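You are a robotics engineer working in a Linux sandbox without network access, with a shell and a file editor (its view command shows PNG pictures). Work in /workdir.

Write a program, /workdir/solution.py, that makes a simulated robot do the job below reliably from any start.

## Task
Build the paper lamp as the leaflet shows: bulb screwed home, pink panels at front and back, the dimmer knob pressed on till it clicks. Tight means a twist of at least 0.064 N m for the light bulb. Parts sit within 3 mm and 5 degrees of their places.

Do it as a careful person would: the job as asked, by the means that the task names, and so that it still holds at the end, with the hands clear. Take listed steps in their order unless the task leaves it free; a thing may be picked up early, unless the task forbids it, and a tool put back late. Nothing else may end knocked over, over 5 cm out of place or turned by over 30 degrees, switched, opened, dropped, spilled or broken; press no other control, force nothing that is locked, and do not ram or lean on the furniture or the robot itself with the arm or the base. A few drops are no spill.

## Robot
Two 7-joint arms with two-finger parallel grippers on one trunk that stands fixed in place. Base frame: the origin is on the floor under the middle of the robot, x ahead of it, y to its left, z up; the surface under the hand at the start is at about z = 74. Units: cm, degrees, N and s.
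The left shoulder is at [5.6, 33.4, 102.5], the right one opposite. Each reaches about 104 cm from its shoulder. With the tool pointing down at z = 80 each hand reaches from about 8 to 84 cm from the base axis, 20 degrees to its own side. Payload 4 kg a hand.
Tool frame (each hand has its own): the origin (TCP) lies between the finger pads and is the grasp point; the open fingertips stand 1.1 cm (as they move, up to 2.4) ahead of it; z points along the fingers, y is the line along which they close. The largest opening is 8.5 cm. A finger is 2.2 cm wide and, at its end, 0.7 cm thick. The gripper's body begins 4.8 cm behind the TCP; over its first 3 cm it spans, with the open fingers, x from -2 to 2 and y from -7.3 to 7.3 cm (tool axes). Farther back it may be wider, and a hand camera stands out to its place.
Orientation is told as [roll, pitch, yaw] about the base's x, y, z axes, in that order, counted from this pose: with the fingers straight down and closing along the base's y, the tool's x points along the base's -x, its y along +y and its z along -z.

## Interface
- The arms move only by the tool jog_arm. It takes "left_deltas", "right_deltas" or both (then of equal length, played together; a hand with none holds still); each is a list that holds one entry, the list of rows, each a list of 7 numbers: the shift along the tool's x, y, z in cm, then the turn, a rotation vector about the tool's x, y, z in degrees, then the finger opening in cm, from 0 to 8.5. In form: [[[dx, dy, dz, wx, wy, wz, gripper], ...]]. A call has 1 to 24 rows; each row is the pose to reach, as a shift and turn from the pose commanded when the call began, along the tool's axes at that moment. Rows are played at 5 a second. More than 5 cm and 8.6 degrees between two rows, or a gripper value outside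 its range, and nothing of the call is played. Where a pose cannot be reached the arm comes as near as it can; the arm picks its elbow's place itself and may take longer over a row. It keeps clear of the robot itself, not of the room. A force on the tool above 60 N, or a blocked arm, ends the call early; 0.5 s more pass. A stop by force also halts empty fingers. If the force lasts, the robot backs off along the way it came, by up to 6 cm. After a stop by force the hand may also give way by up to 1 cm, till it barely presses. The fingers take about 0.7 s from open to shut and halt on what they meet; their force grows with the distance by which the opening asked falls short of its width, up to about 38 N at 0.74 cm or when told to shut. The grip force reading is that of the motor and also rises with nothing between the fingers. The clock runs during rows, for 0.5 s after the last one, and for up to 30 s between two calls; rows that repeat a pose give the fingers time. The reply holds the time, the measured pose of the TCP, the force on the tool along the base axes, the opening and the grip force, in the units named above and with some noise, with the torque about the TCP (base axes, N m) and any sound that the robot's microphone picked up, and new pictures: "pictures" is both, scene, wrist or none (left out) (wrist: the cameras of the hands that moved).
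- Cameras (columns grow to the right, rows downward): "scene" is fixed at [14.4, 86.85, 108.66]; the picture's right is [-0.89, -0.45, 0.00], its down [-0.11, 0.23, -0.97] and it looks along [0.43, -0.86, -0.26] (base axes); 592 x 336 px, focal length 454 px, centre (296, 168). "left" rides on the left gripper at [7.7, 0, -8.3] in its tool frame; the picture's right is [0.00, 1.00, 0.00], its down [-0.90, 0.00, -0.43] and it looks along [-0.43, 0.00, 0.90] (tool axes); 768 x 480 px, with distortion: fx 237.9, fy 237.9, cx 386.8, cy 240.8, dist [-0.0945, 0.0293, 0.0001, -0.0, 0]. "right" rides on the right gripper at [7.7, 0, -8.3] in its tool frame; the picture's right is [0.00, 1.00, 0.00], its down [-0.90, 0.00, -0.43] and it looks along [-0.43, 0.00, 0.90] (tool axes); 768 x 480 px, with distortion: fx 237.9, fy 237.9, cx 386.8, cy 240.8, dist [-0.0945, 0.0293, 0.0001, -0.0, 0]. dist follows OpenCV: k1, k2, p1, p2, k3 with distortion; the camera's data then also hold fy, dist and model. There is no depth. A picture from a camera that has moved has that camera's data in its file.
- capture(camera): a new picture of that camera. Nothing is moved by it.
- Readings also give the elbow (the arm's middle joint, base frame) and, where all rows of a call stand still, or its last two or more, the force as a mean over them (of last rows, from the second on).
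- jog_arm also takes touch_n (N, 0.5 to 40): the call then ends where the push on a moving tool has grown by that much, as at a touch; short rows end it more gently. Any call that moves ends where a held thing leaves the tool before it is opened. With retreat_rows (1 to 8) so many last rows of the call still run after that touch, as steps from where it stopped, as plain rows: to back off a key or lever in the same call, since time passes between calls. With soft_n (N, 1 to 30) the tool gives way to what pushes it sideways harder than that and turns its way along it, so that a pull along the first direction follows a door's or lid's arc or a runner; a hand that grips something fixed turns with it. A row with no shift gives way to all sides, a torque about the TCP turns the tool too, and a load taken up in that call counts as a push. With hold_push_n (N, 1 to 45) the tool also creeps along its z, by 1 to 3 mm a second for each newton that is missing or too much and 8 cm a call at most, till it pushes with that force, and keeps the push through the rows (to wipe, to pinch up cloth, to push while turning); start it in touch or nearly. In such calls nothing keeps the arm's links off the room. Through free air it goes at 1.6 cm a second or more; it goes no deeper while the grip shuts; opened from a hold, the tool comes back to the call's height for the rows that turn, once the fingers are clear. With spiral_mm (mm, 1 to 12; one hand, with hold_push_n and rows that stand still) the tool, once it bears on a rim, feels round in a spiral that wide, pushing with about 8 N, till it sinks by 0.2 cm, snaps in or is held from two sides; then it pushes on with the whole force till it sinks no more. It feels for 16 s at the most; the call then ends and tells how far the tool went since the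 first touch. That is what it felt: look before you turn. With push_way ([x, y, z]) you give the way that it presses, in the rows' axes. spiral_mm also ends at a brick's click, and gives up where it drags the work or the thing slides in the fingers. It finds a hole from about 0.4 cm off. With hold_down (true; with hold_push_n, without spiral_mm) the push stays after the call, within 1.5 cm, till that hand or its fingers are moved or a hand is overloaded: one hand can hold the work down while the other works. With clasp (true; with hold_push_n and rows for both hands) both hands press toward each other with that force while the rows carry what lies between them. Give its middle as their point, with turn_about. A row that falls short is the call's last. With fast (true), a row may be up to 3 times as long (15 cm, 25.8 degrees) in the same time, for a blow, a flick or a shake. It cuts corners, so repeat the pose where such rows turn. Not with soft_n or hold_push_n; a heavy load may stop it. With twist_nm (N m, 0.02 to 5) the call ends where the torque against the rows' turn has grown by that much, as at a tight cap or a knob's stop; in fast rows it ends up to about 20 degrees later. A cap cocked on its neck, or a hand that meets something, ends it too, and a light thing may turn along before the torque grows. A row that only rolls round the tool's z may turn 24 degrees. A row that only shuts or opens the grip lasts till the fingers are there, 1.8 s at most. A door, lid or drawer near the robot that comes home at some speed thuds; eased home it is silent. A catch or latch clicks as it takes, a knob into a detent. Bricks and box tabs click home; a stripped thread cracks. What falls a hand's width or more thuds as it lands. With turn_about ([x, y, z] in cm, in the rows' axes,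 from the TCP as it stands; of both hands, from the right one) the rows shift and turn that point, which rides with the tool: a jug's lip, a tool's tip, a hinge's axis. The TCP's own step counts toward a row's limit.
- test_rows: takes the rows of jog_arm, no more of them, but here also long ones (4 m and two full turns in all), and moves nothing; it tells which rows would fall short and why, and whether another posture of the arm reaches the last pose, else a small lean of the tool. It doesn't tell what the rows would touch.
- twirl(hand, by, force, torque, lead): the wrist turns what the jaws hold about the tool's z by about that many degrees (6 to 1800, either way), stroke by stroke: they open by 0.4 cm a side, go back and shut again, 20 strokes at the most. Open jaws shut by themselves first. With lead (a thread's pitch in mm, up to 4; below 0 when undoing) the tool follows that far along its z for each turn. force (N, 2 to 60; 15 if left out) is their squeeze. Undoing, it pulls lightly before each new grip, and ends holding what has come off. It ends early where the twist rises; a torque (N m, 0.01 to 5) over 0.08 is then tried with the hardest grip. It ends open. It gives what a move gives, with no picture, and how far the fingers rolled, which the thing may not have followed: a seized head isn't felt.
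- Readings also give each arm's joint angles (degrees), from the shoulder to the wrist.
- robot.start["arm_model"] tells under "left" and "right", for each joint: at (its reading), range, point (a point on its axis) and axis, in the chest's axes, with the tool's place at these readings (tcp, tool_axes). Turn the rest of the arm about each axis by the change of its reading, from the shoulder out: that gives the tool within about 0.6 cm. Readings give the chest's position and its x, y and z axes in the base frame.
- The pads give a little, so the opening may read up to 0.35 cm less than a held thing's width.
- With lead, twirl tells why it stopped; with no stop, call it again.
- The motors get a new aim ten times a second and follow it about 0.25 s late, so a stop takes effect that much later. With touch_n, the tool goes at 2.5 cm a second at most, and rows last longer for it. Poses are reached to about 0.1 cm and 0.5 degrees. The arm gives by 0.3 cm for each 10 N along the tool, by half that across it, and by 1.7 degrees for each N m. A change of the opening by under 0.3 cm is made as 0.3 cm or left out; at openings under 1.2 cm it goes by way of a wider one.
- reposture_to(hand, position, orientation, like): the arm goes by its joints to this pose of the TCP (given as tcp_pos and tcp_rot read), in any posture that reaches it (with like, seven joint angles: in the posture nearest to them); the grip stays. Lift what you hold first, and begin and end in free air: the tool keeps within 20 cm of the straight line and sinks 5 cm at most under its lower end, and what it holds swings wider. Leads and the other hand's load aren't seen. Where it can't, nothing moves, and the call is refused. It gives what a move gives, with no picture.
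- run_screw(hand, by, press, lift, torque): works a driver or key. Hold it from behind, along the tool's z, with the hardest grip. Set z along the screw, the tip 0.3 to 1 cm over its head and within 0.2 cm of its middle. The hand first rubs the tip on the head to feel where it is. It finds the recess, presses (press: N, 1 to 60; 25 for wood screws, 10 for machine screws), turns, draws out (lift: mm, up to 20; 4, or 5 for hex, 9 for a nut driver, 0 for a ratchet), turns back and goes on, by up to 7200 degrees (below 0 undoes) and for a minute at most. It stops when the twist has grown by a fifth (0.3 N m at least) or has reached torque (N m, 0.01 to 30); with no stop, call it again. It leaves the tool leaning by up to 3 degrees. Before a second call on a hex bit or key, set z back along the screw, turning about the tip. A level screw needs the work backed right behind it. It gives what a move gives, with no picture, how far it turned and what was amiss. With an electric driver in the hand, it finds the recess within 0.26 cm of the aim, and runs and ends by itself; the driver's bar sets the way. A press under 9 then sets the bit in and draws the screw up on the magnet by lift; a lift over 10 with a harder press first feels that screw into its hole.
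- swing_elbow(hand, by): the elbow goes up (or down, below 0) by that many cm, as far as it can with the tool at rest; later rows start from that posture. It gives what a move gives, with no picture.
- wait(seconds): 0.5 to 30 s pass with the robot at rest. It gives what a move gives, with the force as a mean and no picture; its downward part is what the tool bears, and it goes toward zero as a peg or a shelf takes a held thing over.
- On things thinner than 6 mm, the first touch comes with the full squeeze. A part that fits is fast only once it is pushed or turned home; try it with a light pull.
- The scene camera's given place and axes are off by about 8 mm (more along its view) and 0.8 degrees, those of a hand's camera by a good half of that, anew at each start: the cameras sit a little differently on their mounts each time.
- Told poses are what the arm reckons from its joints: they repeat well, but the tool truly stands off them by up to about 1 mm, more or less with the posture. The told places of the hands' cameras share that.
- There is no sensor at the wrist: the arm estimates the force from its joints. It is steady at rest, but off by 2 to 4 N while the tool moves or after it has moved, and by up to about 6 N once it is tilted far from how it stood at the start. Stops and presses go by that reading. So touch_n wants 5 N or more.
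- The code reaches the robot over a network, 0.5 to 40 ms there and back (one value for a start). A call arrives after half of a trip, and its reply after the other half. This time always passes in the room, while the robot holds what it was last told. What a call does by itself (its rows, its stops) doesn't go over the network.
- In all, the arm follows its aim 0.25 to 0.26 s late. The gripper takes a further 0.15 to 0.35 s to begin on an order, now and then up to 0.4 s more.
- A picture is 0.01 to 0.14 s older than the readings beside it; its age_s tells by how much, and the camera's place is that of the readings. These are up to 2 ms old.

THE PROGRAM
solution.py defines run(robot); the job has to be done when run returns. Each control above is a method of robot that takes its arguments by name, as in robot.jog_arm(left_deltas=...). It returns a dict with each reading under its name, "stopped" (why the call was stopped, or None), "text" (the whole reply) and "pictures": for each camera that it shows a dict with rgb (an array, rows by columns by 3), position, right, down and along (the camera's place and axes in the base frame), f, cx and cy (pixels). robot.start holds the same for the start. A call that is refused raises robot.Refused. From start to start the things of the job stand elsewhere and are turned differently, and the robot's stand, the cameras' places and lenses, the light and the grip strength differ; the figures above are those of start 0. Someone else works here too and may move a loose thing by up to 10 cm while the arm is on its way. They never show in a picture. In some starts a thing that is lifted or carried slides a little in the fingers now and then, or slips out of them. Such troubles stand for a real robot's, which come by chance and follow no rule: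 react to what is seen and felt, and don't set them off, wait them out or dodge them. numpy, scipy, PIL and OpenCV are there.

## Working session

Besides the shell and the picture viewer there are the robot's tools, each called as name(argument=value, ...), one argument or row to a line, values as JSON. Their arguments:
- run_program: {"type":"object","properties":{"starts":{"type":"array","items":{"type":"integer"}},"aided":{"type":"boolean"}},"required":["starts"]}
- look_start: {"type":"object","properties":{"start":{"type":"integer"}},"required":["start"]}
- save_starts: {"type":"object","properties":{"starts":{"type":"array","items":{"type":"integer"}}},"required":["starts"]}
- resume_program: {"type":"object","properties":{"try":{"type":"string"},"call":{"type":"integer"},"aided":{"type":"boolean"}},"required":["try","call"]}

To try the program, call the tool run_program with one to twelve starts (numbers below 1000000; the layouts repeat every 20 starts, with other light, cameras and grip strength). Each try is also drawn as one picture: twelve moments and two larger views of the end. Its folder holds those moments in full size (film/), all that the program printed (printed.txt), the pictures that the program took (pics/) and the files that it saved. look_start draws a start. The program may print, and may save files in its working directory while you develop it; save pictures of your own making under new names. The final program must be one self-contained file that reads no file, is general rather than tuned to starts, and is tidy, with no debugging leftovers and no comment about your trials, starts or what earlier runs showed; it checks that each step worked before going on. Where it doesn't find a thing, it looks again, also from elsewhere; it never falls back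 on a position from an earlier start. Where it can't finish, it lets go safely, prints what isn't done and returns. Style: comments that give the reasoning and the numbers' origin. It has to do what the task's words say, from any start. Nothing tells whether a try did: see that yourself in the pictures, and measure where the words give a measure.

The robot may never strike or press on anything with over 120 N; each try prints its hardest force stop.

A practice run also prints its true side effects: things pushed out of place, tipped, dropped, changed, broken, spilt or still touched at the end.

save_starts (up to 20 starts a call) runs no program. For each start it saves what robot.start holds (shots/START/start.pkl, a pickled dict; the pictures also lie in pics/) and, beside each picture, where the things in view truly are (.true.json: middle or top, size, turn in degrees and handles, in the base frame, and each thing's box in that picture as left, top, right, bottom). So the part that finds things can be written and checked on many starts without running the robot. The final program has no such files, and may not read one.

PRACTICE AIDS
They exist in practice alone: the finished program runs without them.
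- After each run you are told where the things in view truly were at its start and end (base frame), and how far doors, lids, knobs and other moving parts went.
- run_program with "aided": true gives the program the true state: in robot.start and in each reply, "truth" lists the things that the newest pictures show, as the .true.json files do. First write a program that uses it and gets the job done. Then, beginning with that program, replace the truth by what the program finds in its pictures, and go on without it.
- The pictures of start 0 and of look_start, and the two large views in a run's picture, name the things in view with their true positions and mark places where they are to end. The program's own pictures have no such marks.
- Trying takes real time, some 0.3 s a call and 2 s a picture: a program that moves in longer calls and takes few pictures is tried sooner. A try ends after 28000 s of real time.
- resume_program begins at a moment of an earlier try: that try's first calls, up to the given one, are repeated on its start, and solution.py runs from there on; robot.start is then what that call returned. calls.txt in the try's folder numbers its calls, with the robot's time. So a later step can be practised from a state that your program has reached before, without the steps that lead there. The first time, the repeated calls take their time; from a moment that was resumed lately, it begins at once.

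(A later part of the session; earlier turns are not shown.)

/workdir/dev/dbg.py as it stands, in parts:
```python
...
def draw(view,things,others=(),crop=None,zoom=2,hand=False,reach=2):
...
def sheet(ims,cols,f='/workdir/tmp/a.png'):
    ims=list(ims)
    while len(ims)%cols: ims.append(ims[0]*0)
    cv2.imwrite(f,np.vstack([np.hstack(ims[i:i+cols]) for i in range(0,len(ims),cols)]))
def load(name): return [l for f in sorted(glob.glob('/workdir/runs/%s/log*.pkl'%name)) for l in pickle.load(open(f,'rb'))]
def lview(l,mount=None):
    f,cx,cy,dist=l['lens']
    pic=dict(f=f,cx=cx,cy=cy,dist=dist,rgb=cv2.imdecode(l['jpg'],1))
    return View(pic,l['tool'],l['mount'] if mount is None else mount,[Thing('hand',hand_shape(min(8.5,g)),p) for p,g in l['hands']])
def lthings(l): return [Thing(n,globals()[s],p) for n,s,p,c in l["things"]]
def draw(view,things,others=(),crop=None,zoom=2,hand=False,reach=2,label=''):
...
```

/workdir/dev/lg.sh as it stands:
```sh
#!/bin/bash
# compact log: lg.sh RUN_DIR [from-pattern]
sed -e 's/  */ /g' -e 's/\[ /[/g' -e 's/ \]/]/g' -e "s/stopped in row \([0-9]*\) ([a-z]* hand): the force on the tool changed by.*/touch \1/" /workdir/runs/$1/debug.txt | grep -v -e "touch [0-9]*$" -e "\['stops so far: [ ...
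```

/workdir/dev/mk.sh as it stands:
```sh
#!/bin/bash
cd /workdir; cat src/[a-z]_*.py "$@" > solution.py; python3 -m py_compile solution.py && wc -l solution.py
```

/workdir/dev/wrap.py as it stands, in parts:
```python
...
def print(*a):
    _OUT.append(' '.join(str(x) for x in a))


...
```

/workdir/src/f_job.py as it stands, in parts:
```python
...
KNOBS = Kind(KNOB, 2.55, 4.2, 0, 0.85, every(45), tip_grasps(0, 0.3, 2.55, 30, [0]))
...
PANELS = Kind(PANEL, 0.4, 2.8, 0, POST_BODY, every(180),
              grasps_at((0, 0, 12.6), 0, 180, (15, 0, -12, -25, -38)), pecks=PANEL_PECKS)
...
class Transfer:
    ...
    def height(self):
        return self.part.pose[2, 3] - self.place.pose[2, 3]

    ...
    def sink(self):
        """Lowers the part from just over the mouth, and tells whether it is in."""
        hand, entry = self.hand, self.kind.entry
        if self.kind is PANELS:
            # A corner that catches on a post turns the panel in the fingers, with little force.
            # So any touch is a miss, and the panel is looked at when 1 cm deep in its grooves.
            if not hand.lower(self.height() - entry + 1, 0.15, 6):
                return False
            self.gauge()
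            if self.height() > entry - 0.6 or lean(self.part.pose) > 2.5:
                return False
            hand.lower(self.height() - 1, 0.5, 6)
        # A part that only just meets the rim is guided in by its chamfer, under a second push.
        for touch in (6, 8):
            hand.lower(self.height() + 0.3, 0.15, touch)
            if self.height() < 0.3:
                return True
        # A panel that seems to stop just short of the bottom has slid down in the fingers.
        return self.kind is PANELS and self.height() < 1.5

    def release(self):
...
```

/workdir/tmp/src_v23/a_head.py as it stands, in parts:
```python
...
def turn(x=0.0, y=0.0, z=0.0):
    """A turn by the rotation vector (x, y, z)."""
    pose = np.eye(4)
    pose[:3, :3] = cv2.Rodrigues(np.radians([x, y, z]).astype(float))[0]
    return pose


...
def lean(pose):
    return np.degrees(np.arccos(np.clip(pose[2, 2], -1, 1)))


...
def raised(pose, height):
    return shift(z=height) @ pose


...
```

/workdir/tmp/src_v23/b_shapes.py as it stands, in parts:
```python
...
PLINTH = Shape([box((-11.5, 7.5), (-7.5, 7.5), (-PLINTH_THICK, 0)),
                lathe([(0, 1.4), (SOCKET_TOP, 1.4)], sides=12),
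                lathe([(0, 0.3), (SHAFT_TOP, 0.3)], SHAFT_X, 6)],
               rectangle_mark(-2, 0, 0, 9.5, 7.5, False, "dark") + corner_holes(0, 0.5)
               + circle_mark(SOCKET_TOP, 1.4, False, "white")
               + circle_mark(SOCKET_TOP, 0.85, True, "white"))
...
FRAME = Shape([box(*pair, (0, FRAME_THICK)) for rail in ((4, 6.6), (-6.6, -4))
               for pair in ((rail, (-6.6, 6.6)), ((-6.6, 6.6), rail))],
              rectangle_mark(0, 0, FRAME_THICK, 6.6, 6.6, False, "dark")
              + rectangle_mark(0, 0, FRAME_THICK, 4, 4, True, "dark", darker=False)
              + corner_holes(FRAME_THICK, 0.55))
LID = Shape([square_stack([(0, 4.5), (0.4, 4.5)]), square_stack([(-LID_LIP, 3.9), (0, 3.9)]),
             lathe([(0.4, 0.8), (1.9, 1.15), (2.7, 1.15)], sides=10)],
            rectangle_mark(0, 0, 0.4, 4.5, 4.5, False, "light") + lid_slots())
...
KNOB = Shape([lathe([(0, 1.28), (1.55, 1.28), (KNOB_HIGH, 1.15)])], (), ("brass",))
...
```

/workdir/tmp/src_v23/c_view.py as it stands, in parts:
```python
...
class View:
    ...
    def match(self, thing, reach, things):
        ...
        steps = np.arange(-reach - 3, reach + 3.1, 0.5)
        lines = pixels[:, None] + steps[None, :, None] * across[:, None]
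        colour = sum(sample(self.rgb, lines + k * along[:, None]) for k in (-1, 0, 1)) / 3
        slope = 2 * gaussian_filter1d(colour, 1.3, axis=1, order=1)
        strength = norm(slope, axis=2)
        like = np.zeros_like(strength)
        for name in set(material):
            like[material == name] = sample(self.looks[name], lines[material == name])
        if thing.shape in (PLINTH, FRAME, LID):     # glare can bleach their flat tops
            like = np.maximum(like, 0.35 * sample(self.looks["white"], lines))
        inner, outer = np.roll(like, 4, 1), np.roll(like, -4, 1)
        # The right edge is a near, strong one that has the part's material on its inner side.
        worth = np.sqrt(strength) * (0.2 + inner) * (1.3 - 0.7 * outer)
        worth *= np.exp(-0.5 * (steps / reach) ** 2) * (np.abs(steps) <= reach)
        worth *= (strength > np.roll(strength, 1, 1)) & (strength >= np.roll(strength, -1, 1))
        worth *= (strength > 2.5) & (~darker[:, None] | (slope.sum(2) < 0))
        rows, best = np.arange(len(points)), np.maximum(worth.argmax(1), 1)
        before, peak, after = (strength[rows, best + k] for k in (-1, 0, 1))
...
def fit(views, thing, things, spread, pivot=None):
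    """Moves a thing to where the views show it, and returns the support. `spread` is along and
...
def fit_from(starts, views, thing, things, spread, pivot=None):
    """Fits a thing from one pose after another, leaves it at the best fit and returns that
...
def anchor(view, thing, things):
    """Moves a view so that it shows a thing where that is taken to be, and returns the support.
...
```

```bash
cd /workdir && W=170 dev/lg.sh 039_start5033 | grep -v "^ look" | sed -n 1,120p
```

```text
 posture right [-8. 31. -45. 78. 22. 79. 143.]
 posture left [-30. 27. -65. 78. 24. 90. 148.]
found plinth [52.64 -5.52 76.56 -0.05 0.39 -0.02]
calibrated left 0.98 [-0.42 0.81 0.58 -0.25 0.38 -0.2] [52.93 -4.98 76.55 0. 0. 0.28]
calibrated right 0.97 [0.25 0.4 -0.12 0.01 0.08 -0.46] [52.91 -5.04 76.52 0. 0. -0.04]
found post holder [63.87 21.28 76.1 0.08 0.09 -87.59]
found panel rack [61.43 -33.09 76.53 -0.01 0. 116.92]
pink [0. 0. 0.67 0.93]
found top frame [46.37 21.1 73.91 0.01 0.01 26.01]
found lid [49.54 38.37 74.53 -0.01 -0.01 96.58]
found bulb [52.54 6.87 75.64 36.74 71.72 -45.37]
found knob [39.82 -18.21 73.91 0. -0. 0.46]
== bulb
 plan right [52.9 6.36 76.72 24.35 17.53 -54.25] [51.99 -5.04 82.9 -0.03 -48. -0.04] grasp [-0.9 0. 0.8 0. 132. 0.]
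 near 0.97 [-0.02 -0.02 0.05 -0.05 0. 0.01]
 near 0.97 [-0.04 -0.02 0.02 0.35 0. -0.07]
 lamp 0.99 1.00 [52.92 -5.02 76.57 -0.03 0.04 -0.02]
 lamp 0.99 0.99 [52.91 -5.02 76.58 -0.03 0.05 -0.04]
 gauge 0.87 [-0.04 -0.02 0.13 -0.88 1.22 1.] off [0.14 -0.05 3.21 1.7 1.38 0.1]
 lamp 0.94 0.97 [52.93 -5.04 76.56 -0.01 0.02 -0.05]
 lamp 0.95 0.99 [52.93 -5.04 76.56 0.01 0.01 -0.02]
 gauge 0.88 [0.02 0.01 -0.01 0.25 -0.86 -0.26] off [-0.04 0. 1.46 0.04 -0.75 0.05]
 peck [0.04 -0.09 1.5 0.09 -0.15 -0.07] [0.6, -2.2, -0.8]
 sunk True 0.06 [0.7, -1.3, -0.1]
 lamp 0.98 0.97 [52.94 -5.09 76.55 -0.08 -0.02 -0.17]
 check 0.96 [0.02 -0.01 0.08 0.89 0.65 -0.34]
 lamp 0.96 0.97 [52.87 -5.09 76.53 -0. -0.09 -0.14]
 [140 224s twirl] ['fingers rolled: 720.0', 'strokes: 5']
 [141 268s twirl] ['fingers rolled: 349.0', 'strokes: 5', 'stopped: the twist at the wrist rose to the torque asked for']
 lamp 0.96 0.95 [52.92 -5.1 76.53 0.01 0.02 -0.29]
 bulb home 0.94 [0. 0. 4.84 0. 0. 0.]
== knob
 plan right [39.82 -18.21 76.59 0. -0. -89.54] [43.72 -5.05 79.37 0.01 0.02 -180.29] grasp [0. -0. 2.7 -180. 0. 0.]
 near 0.97 [-0.36 0.36 -0.02 -0. 0. -1.07]
 near 0.97 [0.01 -0.02 -0.01 -0. 0. -0.16]
 lamp 0.99 0.92 [52.91 -5.1 76.51 0.03 0.01 -0.33]
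 gauge 0.49 [0.09 -0. -0.75 -0.04 -1.89 0.] off [0.07 -0.01 4.1 0.03 1.88 0.13]
 lamp 0.99 0.93 [52.88 -5.13 76.54 0.02 0.07 -0.34]
 gauge 0.50 [-0.07 0.01 0.01 -0.02 2.55 0.] off [0.05 -0.04 1.4 0.02 -2.52 -0.37]
 peck [-0.04 -0.02 1.39 0.13 0.28 -0.37] [0.9, -0.8, -0.5]
 sunk False 0.34 [2.0, -0.4, 0.5]
 lamp 1.00 0.93 [52.86 -5.12 76.53 0.04 0.09 -0.23]
 gauge 0.47 [0.06 -0.01 -0. -0.01 -1.31 0.] off [-0.03 0.03 1.43 0.09 1.57 -0.37]
 peck [-0.04 0.01 1.42 0.09 0.07 0.13] [1.3, 0.0, -0.2]
 sunk False 0.36 [1.3, -2.2, 4.1]
 lamp 1.00 0.93 [52.85 -5.11 76.49 0.01 0.07 -0.19]
 gauge 0.50 [-0.01 -0.01 0.03 -0.04 -0.46 0.] off [-0.01 0.06 1.43 0.08 0.54 0.09]
 peck [0.07 -0.01 1.44 -0.22 0.14 0.08] [0.2, -0.5, -1.0]
 sunk False 0.39 [0.9, -1.3, 0.6]
 lamp 0.99 0.95 [52.88 -5.11 76.54 0.03 0.04 -0.11]
 gauge 0.51 [-0. 0.01 -0. -0.08 -0.32 0.] off [0.05 0.02 1.39 -0.32 0.49 -0.01]
 peck [-0.13 -0.03 1.47 -0.02 -0.21 -0.1] [2.0, -0.6, 0.8]
 sunk False 0.35 [1.7, -0.7, 1.1]
 lamp 1.00 0.95 [52.85 -5.15 76.55 0. 0.07 -0.18]
 gauge 0.48 [-0.06 -0.02 0.27 0.02 -1.82 -0.] off [-0.19 0.02 1.2 0.03 1.68 -0.02]
 peck [-0. 0.14 1.36 0.03 0.18 -0.02] [1.2, -0.2, -0.5]
 sunk False 0.62 [1.1, -1.2, 0.8]
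 lamp 0.99 0.94 [52.86 -5.16 76.53 0.02 0.03 -0.21]
 gauge 0.46 [0.17 -0. -0.32 -0.03 -1.08 -0.] off [0.11 0.04 1.78 -0.02 1.31 0.02]
 peck [0.01 -0.08 1.8 -0.02 -0.09 0.02] [0.3, -0.7, 0.1]
 sunk False 0.96 [1.1, -1.1, 0.4]
 lamp 0.95 0.92 [52.85 -5.12 76.53 -0. 0.09 -0.18]
 gauge 0.65 [-0.03 0.02 0.04 -0.04 -0.11 -0.] off [-0.03 -0.1 1.47 -0.04 -0.03 -0.02]
 peck [0.07 0.1 1.45 -0.04 -0.03 0.08] [0.9, -0.7, -0.5]
 sunk False 0.42 [0.0, -1.9, 1.2]
 lamp 0.99 0.91 [52.88 -5.11 76.54 0.01 0.01 -0.43]
 gauge 0.66 [0.14 -0.02 0.36 0. -10.89 0.] off [-0.17 0.05 1.06 -0.07 10.94 0.27]
 lamp 0.98 0.95 [52.91 -5.1 76.55 -0.08 -0.02 -0.4]
 gauge 0.74 [-0.33 -0.01 -0.26 -0. 13.68 -0.] off [-0.03 -0.14 1.7 -0.17 -13.71 -0.15]
 lamp 1.00 0.95 [52.89 -5.1 76.52 0.02 0.06 -0.35]
 gauge 0.47 [0.06 0.02 -0.08 -0.04 -0.7 -0.] off [-0.06 0.13 1.47 0. 0.7 0.35]
 peck [0.11 -0.13 1.4 0. -0. -0.15] [0.7, -1.5, -0.3]
 sunk False 0.44 [0.8, -0.6, -0.1]
 lamp 0.97 0.95 [52.92 -5.1 76.53 0.02 0.07 -0.26]
 gauge 0.49 [-0.11 0.01 0.22 -0.01 0.87 -0.] off [0.02 0.03 1.19 -0.01 -0.98 0.26]
 peck [0.13 -0.05 1.28 0.19 0.32 0.26] [0.5, -1.2, 0.1]
 sunk False 0.69 [0.1, -0.6, 0.1]
 lamp 0.99 0.95 [52.91 -5.12 76.52 0.03 0.08 -0.38]
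 gauge 0.49 [0.05 -0.02 -0.28 0.01 2.33 0.] off [0.37 -0.03 1.74 0.2 -2.02 0.26]
 peck [-0.27 -0.11 1.63 0.19 -0.12 -0.04] [1.1, 0.1, -0.2]
 sunk False 0.98 [0.9, -1.8, 2.3]
 lamp 1.00 0.95 [52.9 -5.09 76.52 0.02 0.04 -0.3]
 gauge 0.43 [0.05 0.02 0.03 -0.03 -2.51 -0.01] off [-0.28 -0.04 1.59 -0.12 2.63 -0.1]
 peck [-0.03 0.25 1.59 -0.12 0.03 -0.1] [1.9, 0.0, -0.8]
 sunk False 0.97 [-0.2, -0.9, 1.3]
 lamp 0.99 0.95 [52.91 -5.1 76.52 0.01 0.08 -0.32]
 gauge 0.49 [-0.03 -0.01 0.06 0. -0.03 -0.] off [-0.09 0.25 1.47 -0.11 0.12 -0.09]
 peck [0. -0.27 1.5 -0.11 0.02 -0.09] [1.3, -1.4, -0.4]
 sunk False 0.88 [1.0, -0.7, 0.4]
 lamp 1.00 0.93 [52.91 -5.11 76.53 0.02 0.04 -0.35]
 gauge 0.68 [0.09 -0. -0.05 0.04 -3.15 0.] off [-0.05 -0.29 1.53 -0.08 3.21 -0.03]
 peck [0.24 0.24 1.55 0.02 -0.19 -0.23] [0.9, -1.1, -0.1]
 sunk False 0.94 [1.1, -1.0, 1.1]
 lamp 0.96 0.94 [52.92 -5.11 76.54 0.01 0.07 -0.3]
 gauge 0.68 [-0.02 -0.01 -0. -0. 0.69 0.] off [0.14 0.27 1.56 -0.08 -0.9 0.21]
 peck [-0.22 -0.19 1.55 -0.38 -0. 0.19] [0.6, 0.7, -1.0]
 sunk False 0.93 [0.6, -0.2, 1.6]
 lamp 0.95 0.94 [52.91 -5.1 76.53 0.01 0.08 -0.3]
 gauge 0.68 [0.04 0.01 -0. 0.01 -0.32 0.] off [-0.21 -0.26 1.52 -0.27 0.31 0.2]
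 peck [-0.19 0.19 1.51 0.13 0.01 -0.27] [1.0, -1.4, 0.6]
 sunk False 0.91 [0.7, 0.0, 0.6]
 lamp 0.96 0.94 [52.9 -5.11 76.51 -0. 0.07 -0.36]
 gauge 0.66 [0. 0.01 -0.01 -0.04 -0.25 0.] off [-0.18 0.16 1.51 0.1 0.27 -0.32]
 peck [0.17 -0.19 1.5 -0.3 -0.13 0.15] [-0.1, -1.5, 0.2]
 sunk False 0.98 [2.1, -1.3, 0.4]
Setback: the knob does not go into its seat.
 set down [39.49 -18.56 73.88 -0.01 -0. 89.23]
 among False 0.00
 stock knob 1.00 [39.56 -18.26 74.76] lean 0 views 5 []
 check 1.00 [-4.11 -13.26 -2.8 -0.01 -0.02 0.05]
 plan right [39.56 -18.26 76.6 -0. -0. -89.97] [43.68 -5.01 79.4 0.01 0.01 -180.02] grasp [0. -0. 2.7 -180. 0. 0.]
 near 0.84 [-0.04 0.1 -0.03 -0. 0. 0.23]
 near 0.95 [-0.01 -0. -0.02 -0. 0. -0.82]
 lamp 0.99 0.95 [52.91 -5.08 76.54 0.04 0.03 -0.29]
 gauge 0.51 [0.07 -0. -0.22 -0.07 -1.44 0.] off [-0.06 0.01 3.58 -0.11 1.21 0.49]
 lamp 0.99 0.93 [52.88 -5.13 76.53 0.07 0.06 -0.39]
 gauge 0.53 [0. 0. -0.02 -0.08 0.29 0.] off [0.03 -0.02 1.4 -0.11 -0.32 0.29]
 peck [0.02 -0.01 1.4 -0.41 0.08 -0.22] [1.1, -1.2, 0.4]
 sunk True 0.09 [0.6, -0.8, 1.3]
 lamp 0.95 0.90 [52.9 -5.09 76.51 0. -0. -0.37]
```

View /workdir/runs/039_start5033/film.png

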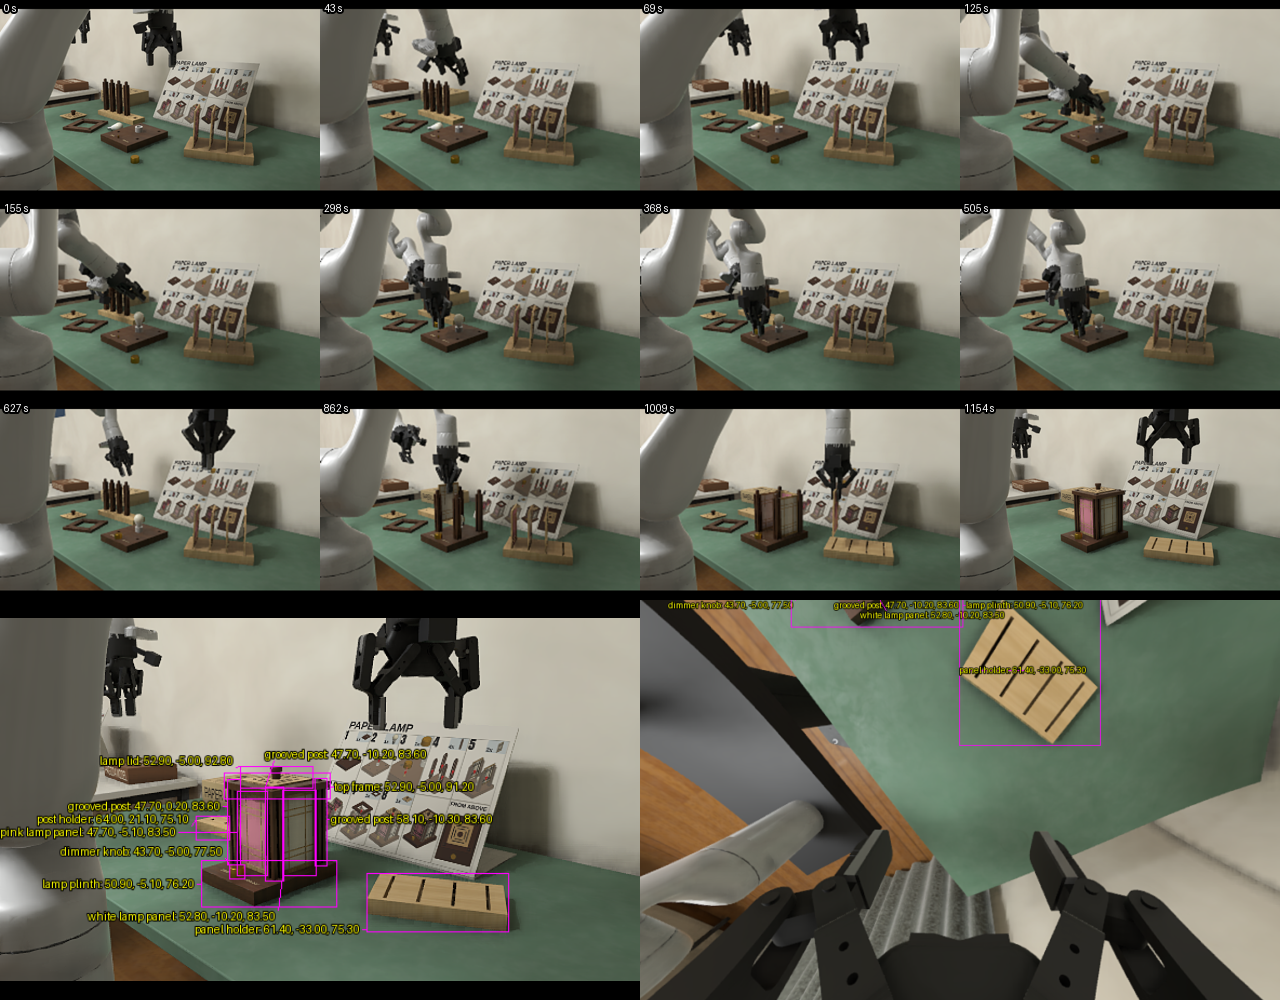

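```bash
cd /workdir && for d in runs/03[3-9]_*; do [ -f $d/debug.txt ] && awk -v d=${d#runs/} '/^== knob/{f=1;next} /^== /{f=0} f&&/gauge/{g=g" "$2} f&&/sunk/{s=s" "$2":"$3} END{if(s!="")print d, "g"g, "|", s}' $d/debug.txt | cut -c1-150; done; cat dev/dbg.py
```

```text
036_start222 g 0.70 0.73 |  True:0.14
036_start5002 g 0.88 0.95 |  True:0.07
036_start5029 g 0.68 0.73 |  True:0.11
036_start5037 g 0.46 0.59 |  True:0.10
036_start5048 g 0.57 0.51 |  True:0.06
036_start5079 g 0.50 0.44 |  True:0.14
036_start5121 g 0.71 0.73 |  True:0.09
036_start5142 g 0.77 0.85 |  True:0.10
036_start5151 g 0.93 0.90 |  True:0.07
036_start5152 g 0.51 0.54 |  True:0.06
037_start5005 g 0.49 0.49 |  True:0.05
037_start5015 g 0.51 0.51 |  True:0.05
037_start5027 g 0.49 0.44 |  True:0.11
037_start5035 g 0.56 0.63 |  True:0.02
037_start5046 g 0.68 0.66 |  True:0.08
037_start5071 g 0.93 0.85 |  True:0.09
037_start5110 g 0.62 0.59 |  True:0.06
037_start5123 g 0.54 0.61 |  True:0.03
037_start5124 g 1.00 0.90 |  True:0.08
037_start5144 g 0.95 0.93 |  True:0.07
037_start5156 g 0.49 0.49 |  True:0.06
039_start222 g 0.71 0.70 |  True:0.10
039_start240 g 0.95 0.95 |  True:0.06
039_start241 g 0.75 0.75 |  True:0.07
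039_start243 g 0.34 0.54 |  True:0.16
039_start245 g 0.56 0.56 |  True:-0.06
039_start247 g 0.47 0.53 |  True:-0.03
039_start249 g 0.50 0.51 0.47 |  False:0.92 True:0.06
039_start251 g 0.88 0.91 |  True:0.07
039_start254 g 0.87 0.85 |  True:0.01
039_start258 g 0.34 0.39 |  True:0.05
039_start5033 g 0.49 0.50 0.47 0.50 0.51 0.48 0.46 0.65 0.66 0.74 0.47 0.49 0.49 0.43 0.49 0.68 0.68 0.68 0.66 0.51 0.53 |  False:0.34 False:0.36 Fals
039_start5035 g 0.46 0.41 |  True:0.08
import sys,pickle,glob,os
src=''.join(open(f).read() for f in sorted(glob.glob('/workdir/src/[a-z]_*.py')))
exec(compile(src,'lib','exec'))
np.set_printoptions(precision=2,suppress=True,linewidth=200)
def loadlog(n): return pickle.load(open(sorted(glob.glob('/workdir/runs/%03d_*'%n))[0]+'/log.pkl','rb'))
MOUNT0={'right':to_pose([7.782,0.036,-8.304,-20.32,-19.898,88.581]),'left':to_pose([7.965,0.49,-8.278,-20.879,-19.613,88.282])}
def oldview(l):
    t=tool_pose(l['p'],*l['rot']);return View(l['pic'],t,MOUNT0[l['arm']],[Thing('hand',hand_shape(float(l['g'])),t)])
def draw(view,things,others=(),crop=None,zoom=2,hand=False,reach=2):
    im=cv2.resize(np.clip(255*(view.rgb[...,::-1]/255)**.8,0,255).astype(np.uint8),None,fx=zoom,fy=zoom,interpolation=cv2.INTER_CUBIC)
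    allp=[]
    def dot(p,c):
        for q in p:
            if abs(q).max()<5000: cv2.circle(im,(int((q[0]+.5)*zoom*16-8),int((q[1]+.5)*zoom*16-8)),16,c,-1,cv2.LINE_AA,4)
    for t in things:
        placed=inv(view.pose)@t.pose
        pts,_,out,_,_=t.shape.edges(inv(placed)[:3,3]);oth=[o for o in list(others)+list(things) if o is not t]
        ok=view.shows(carry(t.pose,pts+.06*out),oth);p=view.pixels(carry(placed,pts[ok]));dot(p,(0,0,255));allp.append(p)
        if reach: dot(view.match(t.shape,placed,reach,oth)[1],(0,255,255))
    if hand:
        for h in view.hands:
            for s in h.shape.solids:
                s2=Solid(s.corners,.15);P=carry(inv(view.pose)@h.pose,s2.points);dot(view.pixels(P[P[:,2]>1]),(255,255,0))
    if crop:
        p=np.vstack(allp);c=((p.min(0)+p.max(0))/2*zoom).astype(int) if len(p) else np.array([384,240])*zoom
        w,h=crop;x0=int(np.clip(c[0]-w//2,0,im.shape[1]-w));y0=int(np.clip(c[1]-h//2,0,im.shape[0]-h));im=im[y0:y0+h,x0:x0+w]
    return im[::-1,::-1].copy()
def sheet(ims,cols,f='/workdir/tmp/a.png'):
    ims=list(ims)
    while len(ims)%cols: ims.append(ims[0]*0)
    cv2.imwrite(f,np.vstack([np.hstack(ims[i:i+cols]) for i in range(0,len(ims),cols)]))
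def load(name): return [l for f in sorted(glob.glob('/workdir/runs/%s/log*.pkl'%name)) for l in pickle.load(open(f,'rb'))]
def lview(l,mount=None):
    f,cx,cy,dist=l['lens']
    pic=dict(f=f,cx=cx,cy=cy,dist=dist,rgb=cv2.imdecode(l['jpg'],1))
    return View(pic,l['tool'],l['mount'] if mount is None else mount,[Thing('hand',hand_shape(min(8.5,g)),p) for p,g in l['hands']])
def lthings(l): return [Thing(n,globals()[s],p) for n,s,p,c in l["things"]]
def draw(view,things,others=(),crop=None,zoom=2,hand=False,reach=2,label=''):
    im=cv2.resize(np.clip(255*(view.rgb[...,::-1]/255)**.8,0,255).astype(np.uint8),None,fx=zoom,fy=zoom,interpolation=cv2.INTER_CUBIC)
    allp=[np.zeros((0,2))]
    def dot(p,c):
        for q in p:
            if abs(q).max()<5000: cv2.circle(im,(int((q[0]+.5)*zoom*16-8),int((q[1]+.5)*zoom*16-8)),16 if zoom>1 else 8,c,-1,cv2.LINE_AA,4)
    for t in things:
        oth=list(others)+[x for x in things if x not in others]
        p=view.pixels(carry(inv(view.pose)@t.pose,view.expects(t,oth)[0]));dot(p,(0,0,255));allp.append(p)
        if reach:
            m=view.match(t,reach,oth);dot(m[1][m[3]],(0,255,255));dot(m[1][~m[3]],(255,128,0))
    if hand:
        for h in view.hands:
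            for s in h.shape.solids:
                s2=Solid(s.corners,.15);P=carry(inv(view.pose)@h.pose,s2.points);dot(view.pixels(P[P[:,2]>1]),(255,255,0))
    if crop:
        p=np.vstack(allp);c=((p.min(0)+p.max(0))/2*zoom).astype(int) if len(p) else np.array([384,240])*zoom
        w,h=crop;x0=int(np.clip(c[0]-w//2,0,im.shape[1]-w));y0=int(np.clip(c[1]-h//2,0,im.shape[0]-h));im=im[y0:y0+h,x0:x0+w]
    im=im[::-1,::-1].copy()
    cv2.putText(im,str(label),(4,16),0,.55,(255,255,255),2);cv2.putText(im,str(label),(4,16),0,.55,(0,0,0),1)
    return im
def topview(things,f='/workdir/tmp/a.png',extra=()):
    im=np.full((520,900,3),255,np.uint8)
    px=lambda P:np.c_[450-P[:,1]*8,520-(P[:,0]-22)*8].astype(np.int32)
    for t in things:
        for s in t.shape.solids: cv2.polylines(im,[cv2.convexHull(px(carry(t.pose,s.corners)))],True,(0,0,0))
    for P in extra:
        for x,y,z,r in P: cv2.circle(im,tuple(map(int,px(np.array([[x,y]]))[0])),int(r*8),(0,0,255))
    return im
def cls(v):
    L=v.looks;im=np.zeros(v.rgb.shape)
    for k,c in dict(table=(0,90,0),dark=(30,60,140),light=(120,200,230),white=(255,255,255),brass=(0,255,255),pink=(255,0,255)).items(): im+=L[k][...,None]*c
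    return np.clip(im,0,255).astype(np.uint8)[::-1,::-1]
```

```bash
cd /workdir && cat > tmp/kv.py <<'E'
exec(open('/workdir/dev/dbg.py').read())
ims=[]
for name in sys.argv[1:]:
    L=load(name)
    idx=[i for i,l in enumerate(L) if any(n=='knob' and c in('left','right') for n,s,p,c in l['things'])]
    print(name,idx[:8])
    for i in idx[2:4]:
        l=L[i];v=lview(l);th=lthings(l);k=[t for t in th if t.name=='knob'][0];pl=[t for t in th if t.name=='plinth'][0]
        if i==idx[3]: anchor(v,pl,th)
        ims.append(draw(v,[k],th,crop=(320,320),zoom=5,label=f'{name} {i}'))
        ims.append(draw(v,[],th,zoom=5)[0:1,0:1] if 0 else draw(v,[k],th,crop=(320,320),zoom=5,reach=0))
sheet(ims,4)
E
python3 tmp/kv.py 039_start5033 039_start243 039_start258
```

```text
039_start5033 [32, 33, 34, 35, 36, 37, 38, 39]
039_start243 [32, 33, 34, 35]
039_start258 [32, 33, 34, 35]
```

View /workdir/tmp/a.png

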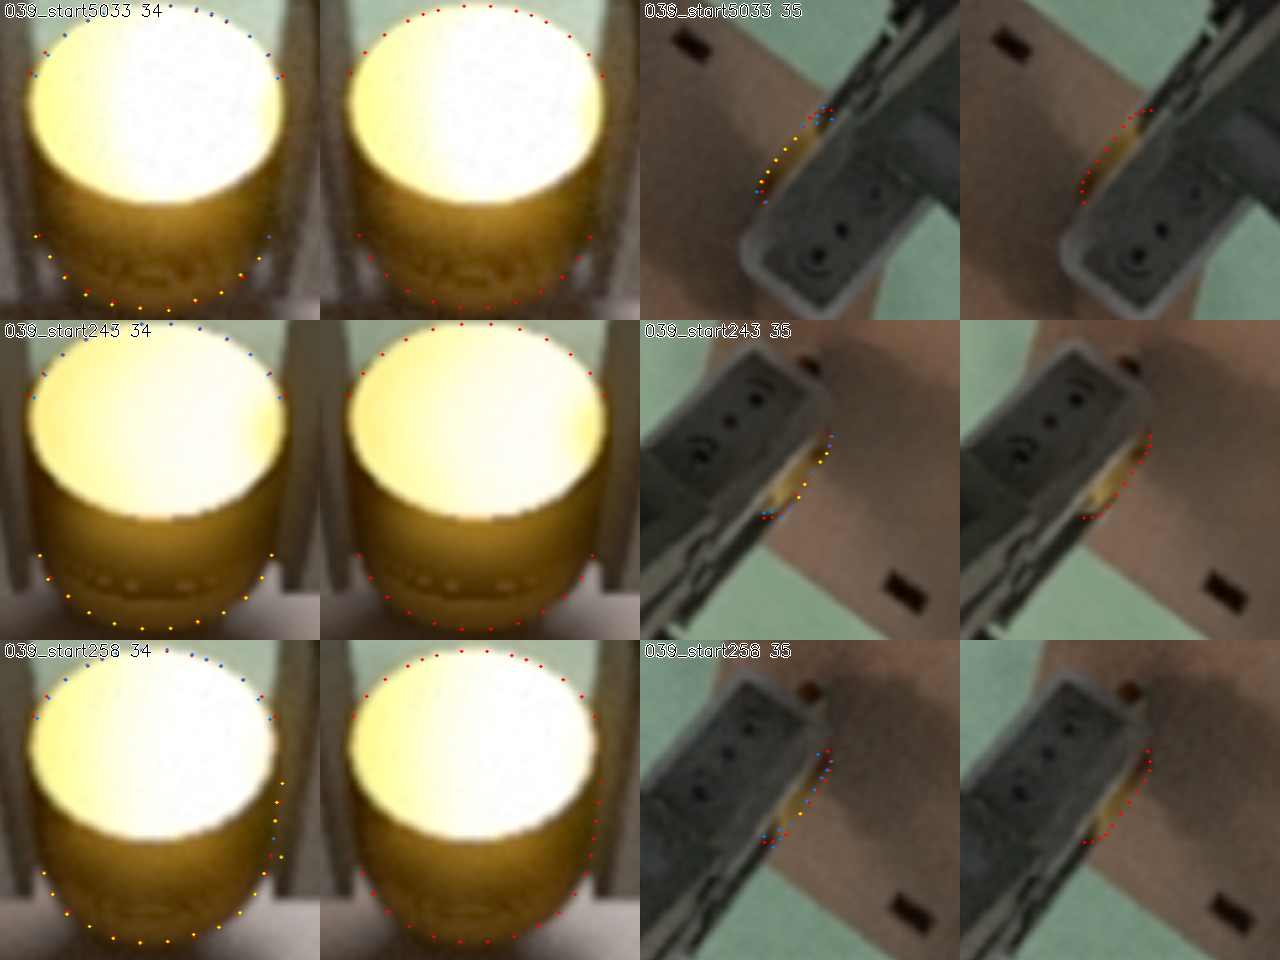

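```bash
cd /workdir && python3 - <<'E'
p='src/f_job.py'; s=open(p).read()
old='''        # A panel that seems to stop just short of the bottom has slid down in the fingers.
        return self.kind is PANELS and self.height() < 1.5
'''
new='''        # A panel that seems to stop just short of the bottom has slid down in the fingers. A knob
        # that stops well down its shaft sits so high in them that their tips meet the plinth.
        return self.height() < {PANELS: 1.5, KNOBS: entry - 0.35}.get(self.kind, 0)
'''
assert old in s
open(p,'w').write(s.replace(old,new))
p='src/c_view.py'; s=open(p).read()
old='''        if thing.shape in (PLINTH, FRAME, LID):     # glare can bleach their flat tops
'''
new='''        if thing.shape in (PLINTH, FRAME, LID, KNOB):   # glare can bleach their flat tops
'''
assert old in s
open(p,'w').write(s.replace(old,new))
E
cat > tmp/kg.py <<'E'
exec(open('/workdir/dev/dbg.py').read())
for d in sorted(glob.glob('/workdir/runs/03[679]_*')):
    name=os.path.basename(d)
    try: L=load(name)
    except Exception: continue
    idx=[i for i,l in enumerate(L) if any(n=='knob' and c in('left','right') for n,s,p,c in l['things'])]
    out=[]
    for i in idx[:(16 if name=='039_start5033' else 4):2]:
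        l=L[i];v=lview(l);v2=lview(L[i+1]);th=lthings(l);k=[t for t in th if t.name=='knob'][0];pl=[t for t in th if t.name=='plinth'][0]
        fit([v],pl,th,(0.5,0.5,0.1,0.2,0.2,1)); anchor(v2,pl,th)
        hp=l['tool'];held=inv(hp)@k.pose
        scene=[v,v2],k,th,KNOBS.play,hp
        fit_from([hp@turn(y=a)@held for a in (0,6,-6,12,-12,20,-20,30,-30,42,-42)],*scene)
        s=fit_from([raised(k.pose,-x) for x in (0,0.6,1.2,1.8,2.4,3,-0.6)],*scene)
        rel=inv(hp)@k.pose
        out.append('%.2f [%.2f %.2f %.1f]'%(s,rel[0,3],rel[2,3],lean(k.pose)))
    print(name,' '.join(out))
E
python3 tmp/kg.py
```

```text
036_start222 0.93 [-0.02 2.53 2.9] 0.93 [-0.04 2.54 0.6]
036_start5002 0.84 [0.10 2.52 7.0] 0.83 [0.08 2.54 0.3]
036_start5029 0.88 [0.05 2.60 2.3] 0.88 [0.04 2.60 1.8]
036_start5037 0.57 [-0.00 2.64 1.5] 0.59 [0.04 2.60 0.2]
036_start5048 0.71 [-0.01 2.59 2.1] 0.71 [-0.03 2.59 6.3]
036_start5071 
036_start5079 0.68 [0.05 2.58 0.8] 0.53 [-0.02 2.59 4.1]
036_start5121 0.83 [-0.03 2.68 3.2] 0.83 [-0.01 2.67 0.6]
036_start5124 
036_start5142 0.85 [-0.01 2.54 2.3] 0.85 [-0.03 2.54 1.4]
036_start5151 0.93 [0.05 2.64 0.2] 0.90 [0.07 2.63 1.3]
036_start5152 0.68 [0.00 2.67 0.2] 0.62 [-0.03 2.67 1.5]
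037_start5005 0.73 [-0.04 2.67 0.9] 0.67 [-0.06 2.67 1.8]
037_start5015 0.76 [0.03 2.59 0.3] 0.78 [0.02 2.61 0.4]
037_start5027 0.68 [0.06 2.53 0.9] 0.62 [0.05 2.51 1.7]
037_start5033 
037_start5035 0.78 [0.09 2.53 0.5] 0.77 [0.09 2.53 0.5]
037_start5046 0.80 [-0.09 2.57 2.0] 0.78 [-0.09 2.57 1.2]
037_start5071 0.93 [0.07 2.49 0.9] 0.85 [0.07 2.46 1.6]
037_start5110 0.85 [0.07 2.56 0.9] 0.80 [0.07 2.54 0.2]
037_start5123 0.67 [0.02 2.60 0.5] 0.75 [-0.05 2.65 1.6]
037_start5124 1.00 [-0.05 2.65 2.0] 0.90 [-0.07 2.65 0.9]
037_start5144 0.95 [-0.01 2.71 1.2] 0.93 [-0.06 2.74 2.4]
037_start5156 0.68 [-0.07 2.56 3.6] 0.67 [-0.07 2.59 3.4]
039_start222 0.98 [0.02 2.55 2.9] 0.88 [0.03 2.54 0.6]
039_start240 0.95 [-0.02 2.69 0.8] 0.95 [-0.02 2.68 0.4]
039_start241 0.83 [-0.06 2.61 2.7] 0.80 [-0.07 2.62 1.2]
039_start243 0.51 [-0.12 2.57 4.3] 0.62 [-0.12 2.54 2.5]
039_start245 0.61 [0.01 2.58 1.3] 0.63 [-0.01 2.58 2.1]
039_start247 0.76 [-0.00 2.54 0.3] 0.77 [0.00 2.52 2.3]
039_start249 0.68 [0.10 2.65 1.7] 0.70 [0.13 2.63 0.7]
039_start251 0.84 [-0.02 2.68 0.5] 0.93 [-0.02 2.67 0.8]
039_start254 0.87 [0.02 3.06 1.2] 0.85 [-0.00 3.09 0.6]
039_start258 0.53 [0.01 2.56 0.4] 0.57 [-0.04 2.59 2.5]
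039_start5033 0.65 [-0.00 1.93 1.8] 0.69 [0.01 1.94 2.5] 0.61 [0.02 1.93 1.5] 0.67 [-0.01 1.96 0.6] 0.62 [-0.00 1.94 0.9] 0.58 [-0.01 1.95 0.6] 0.62 [-0.01 1.93 0.7] 0.73 [-0.05 1.96 0.1]
039_start5035 0.66 [0.02 2.68 1.2] 0.61 [0.00 2.70 0.9]
```

```bash
cd /workdir && ls -d runs/*_start* | wc -l; grep -H -i "slipped out" runs/*/printed.txt | sed 's/runs\///; s/\/printed.txt//' | cut -c1-140; echo; grep -H "^Stopped" runs/0[2-9]*/printed.txt | sed 's/runs\///; s/\/printed.txt//' | cut -c1-140; grep -l "The lamp is built" runs/*/printed.txt | wc -l; df -h /workdir | tail -1
```

```text
163
015_start27:Setback: the top frame slipped out of the fingers.
017_start100:Setback the bulb slipped out of the fingers
018_start104:Setback: the bulb slipped out of the fingers.
019_start121:Setback: the post slipped out of the fingers.
019_start121:Setback: the post slipped out of the fingers.
019_start123:Setback: the knob slipped out of the fingers.
019_start123:Setback: the post slipped out of the fingers.
019_start123:Setback: the post slipped out of the fingers.
019_start127:Setback: the post slipped out of the fingers.
019_start134:Setback: the post slipped out of the fingers.
019_start134:Setback: the post slipped out of the fingers.
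019_start134:Setback: the white panel slipped out of the fingers.
019_start138:Setback: the post slipped out of the fingers.
021_start150:Setback: the pink panel slipped out of the fingers.
021_start154:Setback: the bulb slipped out of the fingers.
026_start204:Setback: the bulb slipped out of the fingers.
026_start207:Setback: the post slipped out of the fingers.
026_start207:Setback: the post slipped out of the fingers.
026_start211:Setback: the pink panel slipped out of the fingers.
027_start226:Setback: the top frame slipped out of the fingers.
027_start229:Setback: the bulb slipped out of the fingers.
027_start234:Setback: the top frame slipped out of the fingers.
036_start222:Setback: the knob slipped out of the fingers.
036_start5002:Setback: the knob slipped out of the fingers.
036_start5048:Setback: the bulb slipped out of the fingers.
037_start5015:Setback: the top frame slipped out of the fingers.
037_start5015:Setback: the top frame slipped out of the fingers.
037_start5033:Setback: the bulb slipped out of the fingers.
037_start5035:Setback: the post slipped out of the fingers.
038_start5001:Setback: the bulb slipped out of the fingers.

025_start161:Stopped: scan. Not done: bulb, knob, posts, white panels, pink panels, top frame, lid.
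025_start168:Stopped: scan. Not done: bulb, knob, posts, white panels, pink panels, top frame, lid.
025_start177:Stopped: scan. Not done: bulb, knob, posts, white panels, pink panels, top frame, lid.
027_start222:Stopped: the panel rack is nowhere to be seen. Not done: bulb, knob, posts, white panels, pink panels, top frame, lid.
036_start5071:Stopped: the lid is nowhere to be seen. Not done: bulb, knob, posts, white panels, pink panels, top frame, lid.
036_start5124:Stopped: the pictures of the plinth do not agree. Not done: bulb, knob, posts, white panels, pink panels, top frame, lid.
037_start5033:Stopped: neither hand has a clear way with the bulb. Not done: bulb, knob, posts, white panels, pink panels, top frame, lid.
038_start5000:Stopped: experiment over. Not done: knob, posts, white panels, pink panels, top frame, lid.
038_start5001:Stopped: experiment over. Not done: knob, posts, white panels, pink panels, top frame, lid.
038_start5004:Stopped: experiment over. Not done: knob, posts, white panels, pink panels, top frame, lid.
038_start5006:Stopped: experiment over. Not done: knob, posts, white panels, pink panels, top frame, lid.
038_start5010:Stopped: experiment over. Not done: knob, posts, white panels, pink panels, top frame, lid.
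038_start5012:Stopped: experiment over. Not done: knob, posts, white panels, pink panels, top frame, lid.
038_start5016:Stopped: experiment over. Not done: knob, posts, white panels, pink panels, top frame, lid.
038_start5017:Stopped: experiment over. Not done: knob, posts, white panels, pink panels, top frame, lid.
111
/dev/vda        252G   14G   68G  17% /
```

```bash
cd /workdir && cp -r src tmp/src_v24 && dev/mk.sh && awk 'length>100' solution.py; grep -n -e "print(" -e "open(" -e truth -e pickle solution.py; python3 -m pyflakes solution.py 2>&1 | head; ls -d runs/*_start3[0-9][0-9] 2>/dev/null; md5sum solution.py
```

```text
1827 solution.py
1704:                print(f"Setback: {reason}.")
1774:                print(f"Setback: {reason}.")
1824:        print("The lamp is built.")
1826:        print(f"Stopped: {reason}. Not done: {', '.join(to_do)}.")
python3.13: No module named pyflakes
80ff46d70a9b31944562ebfb64f2a3bb  solution.py
```

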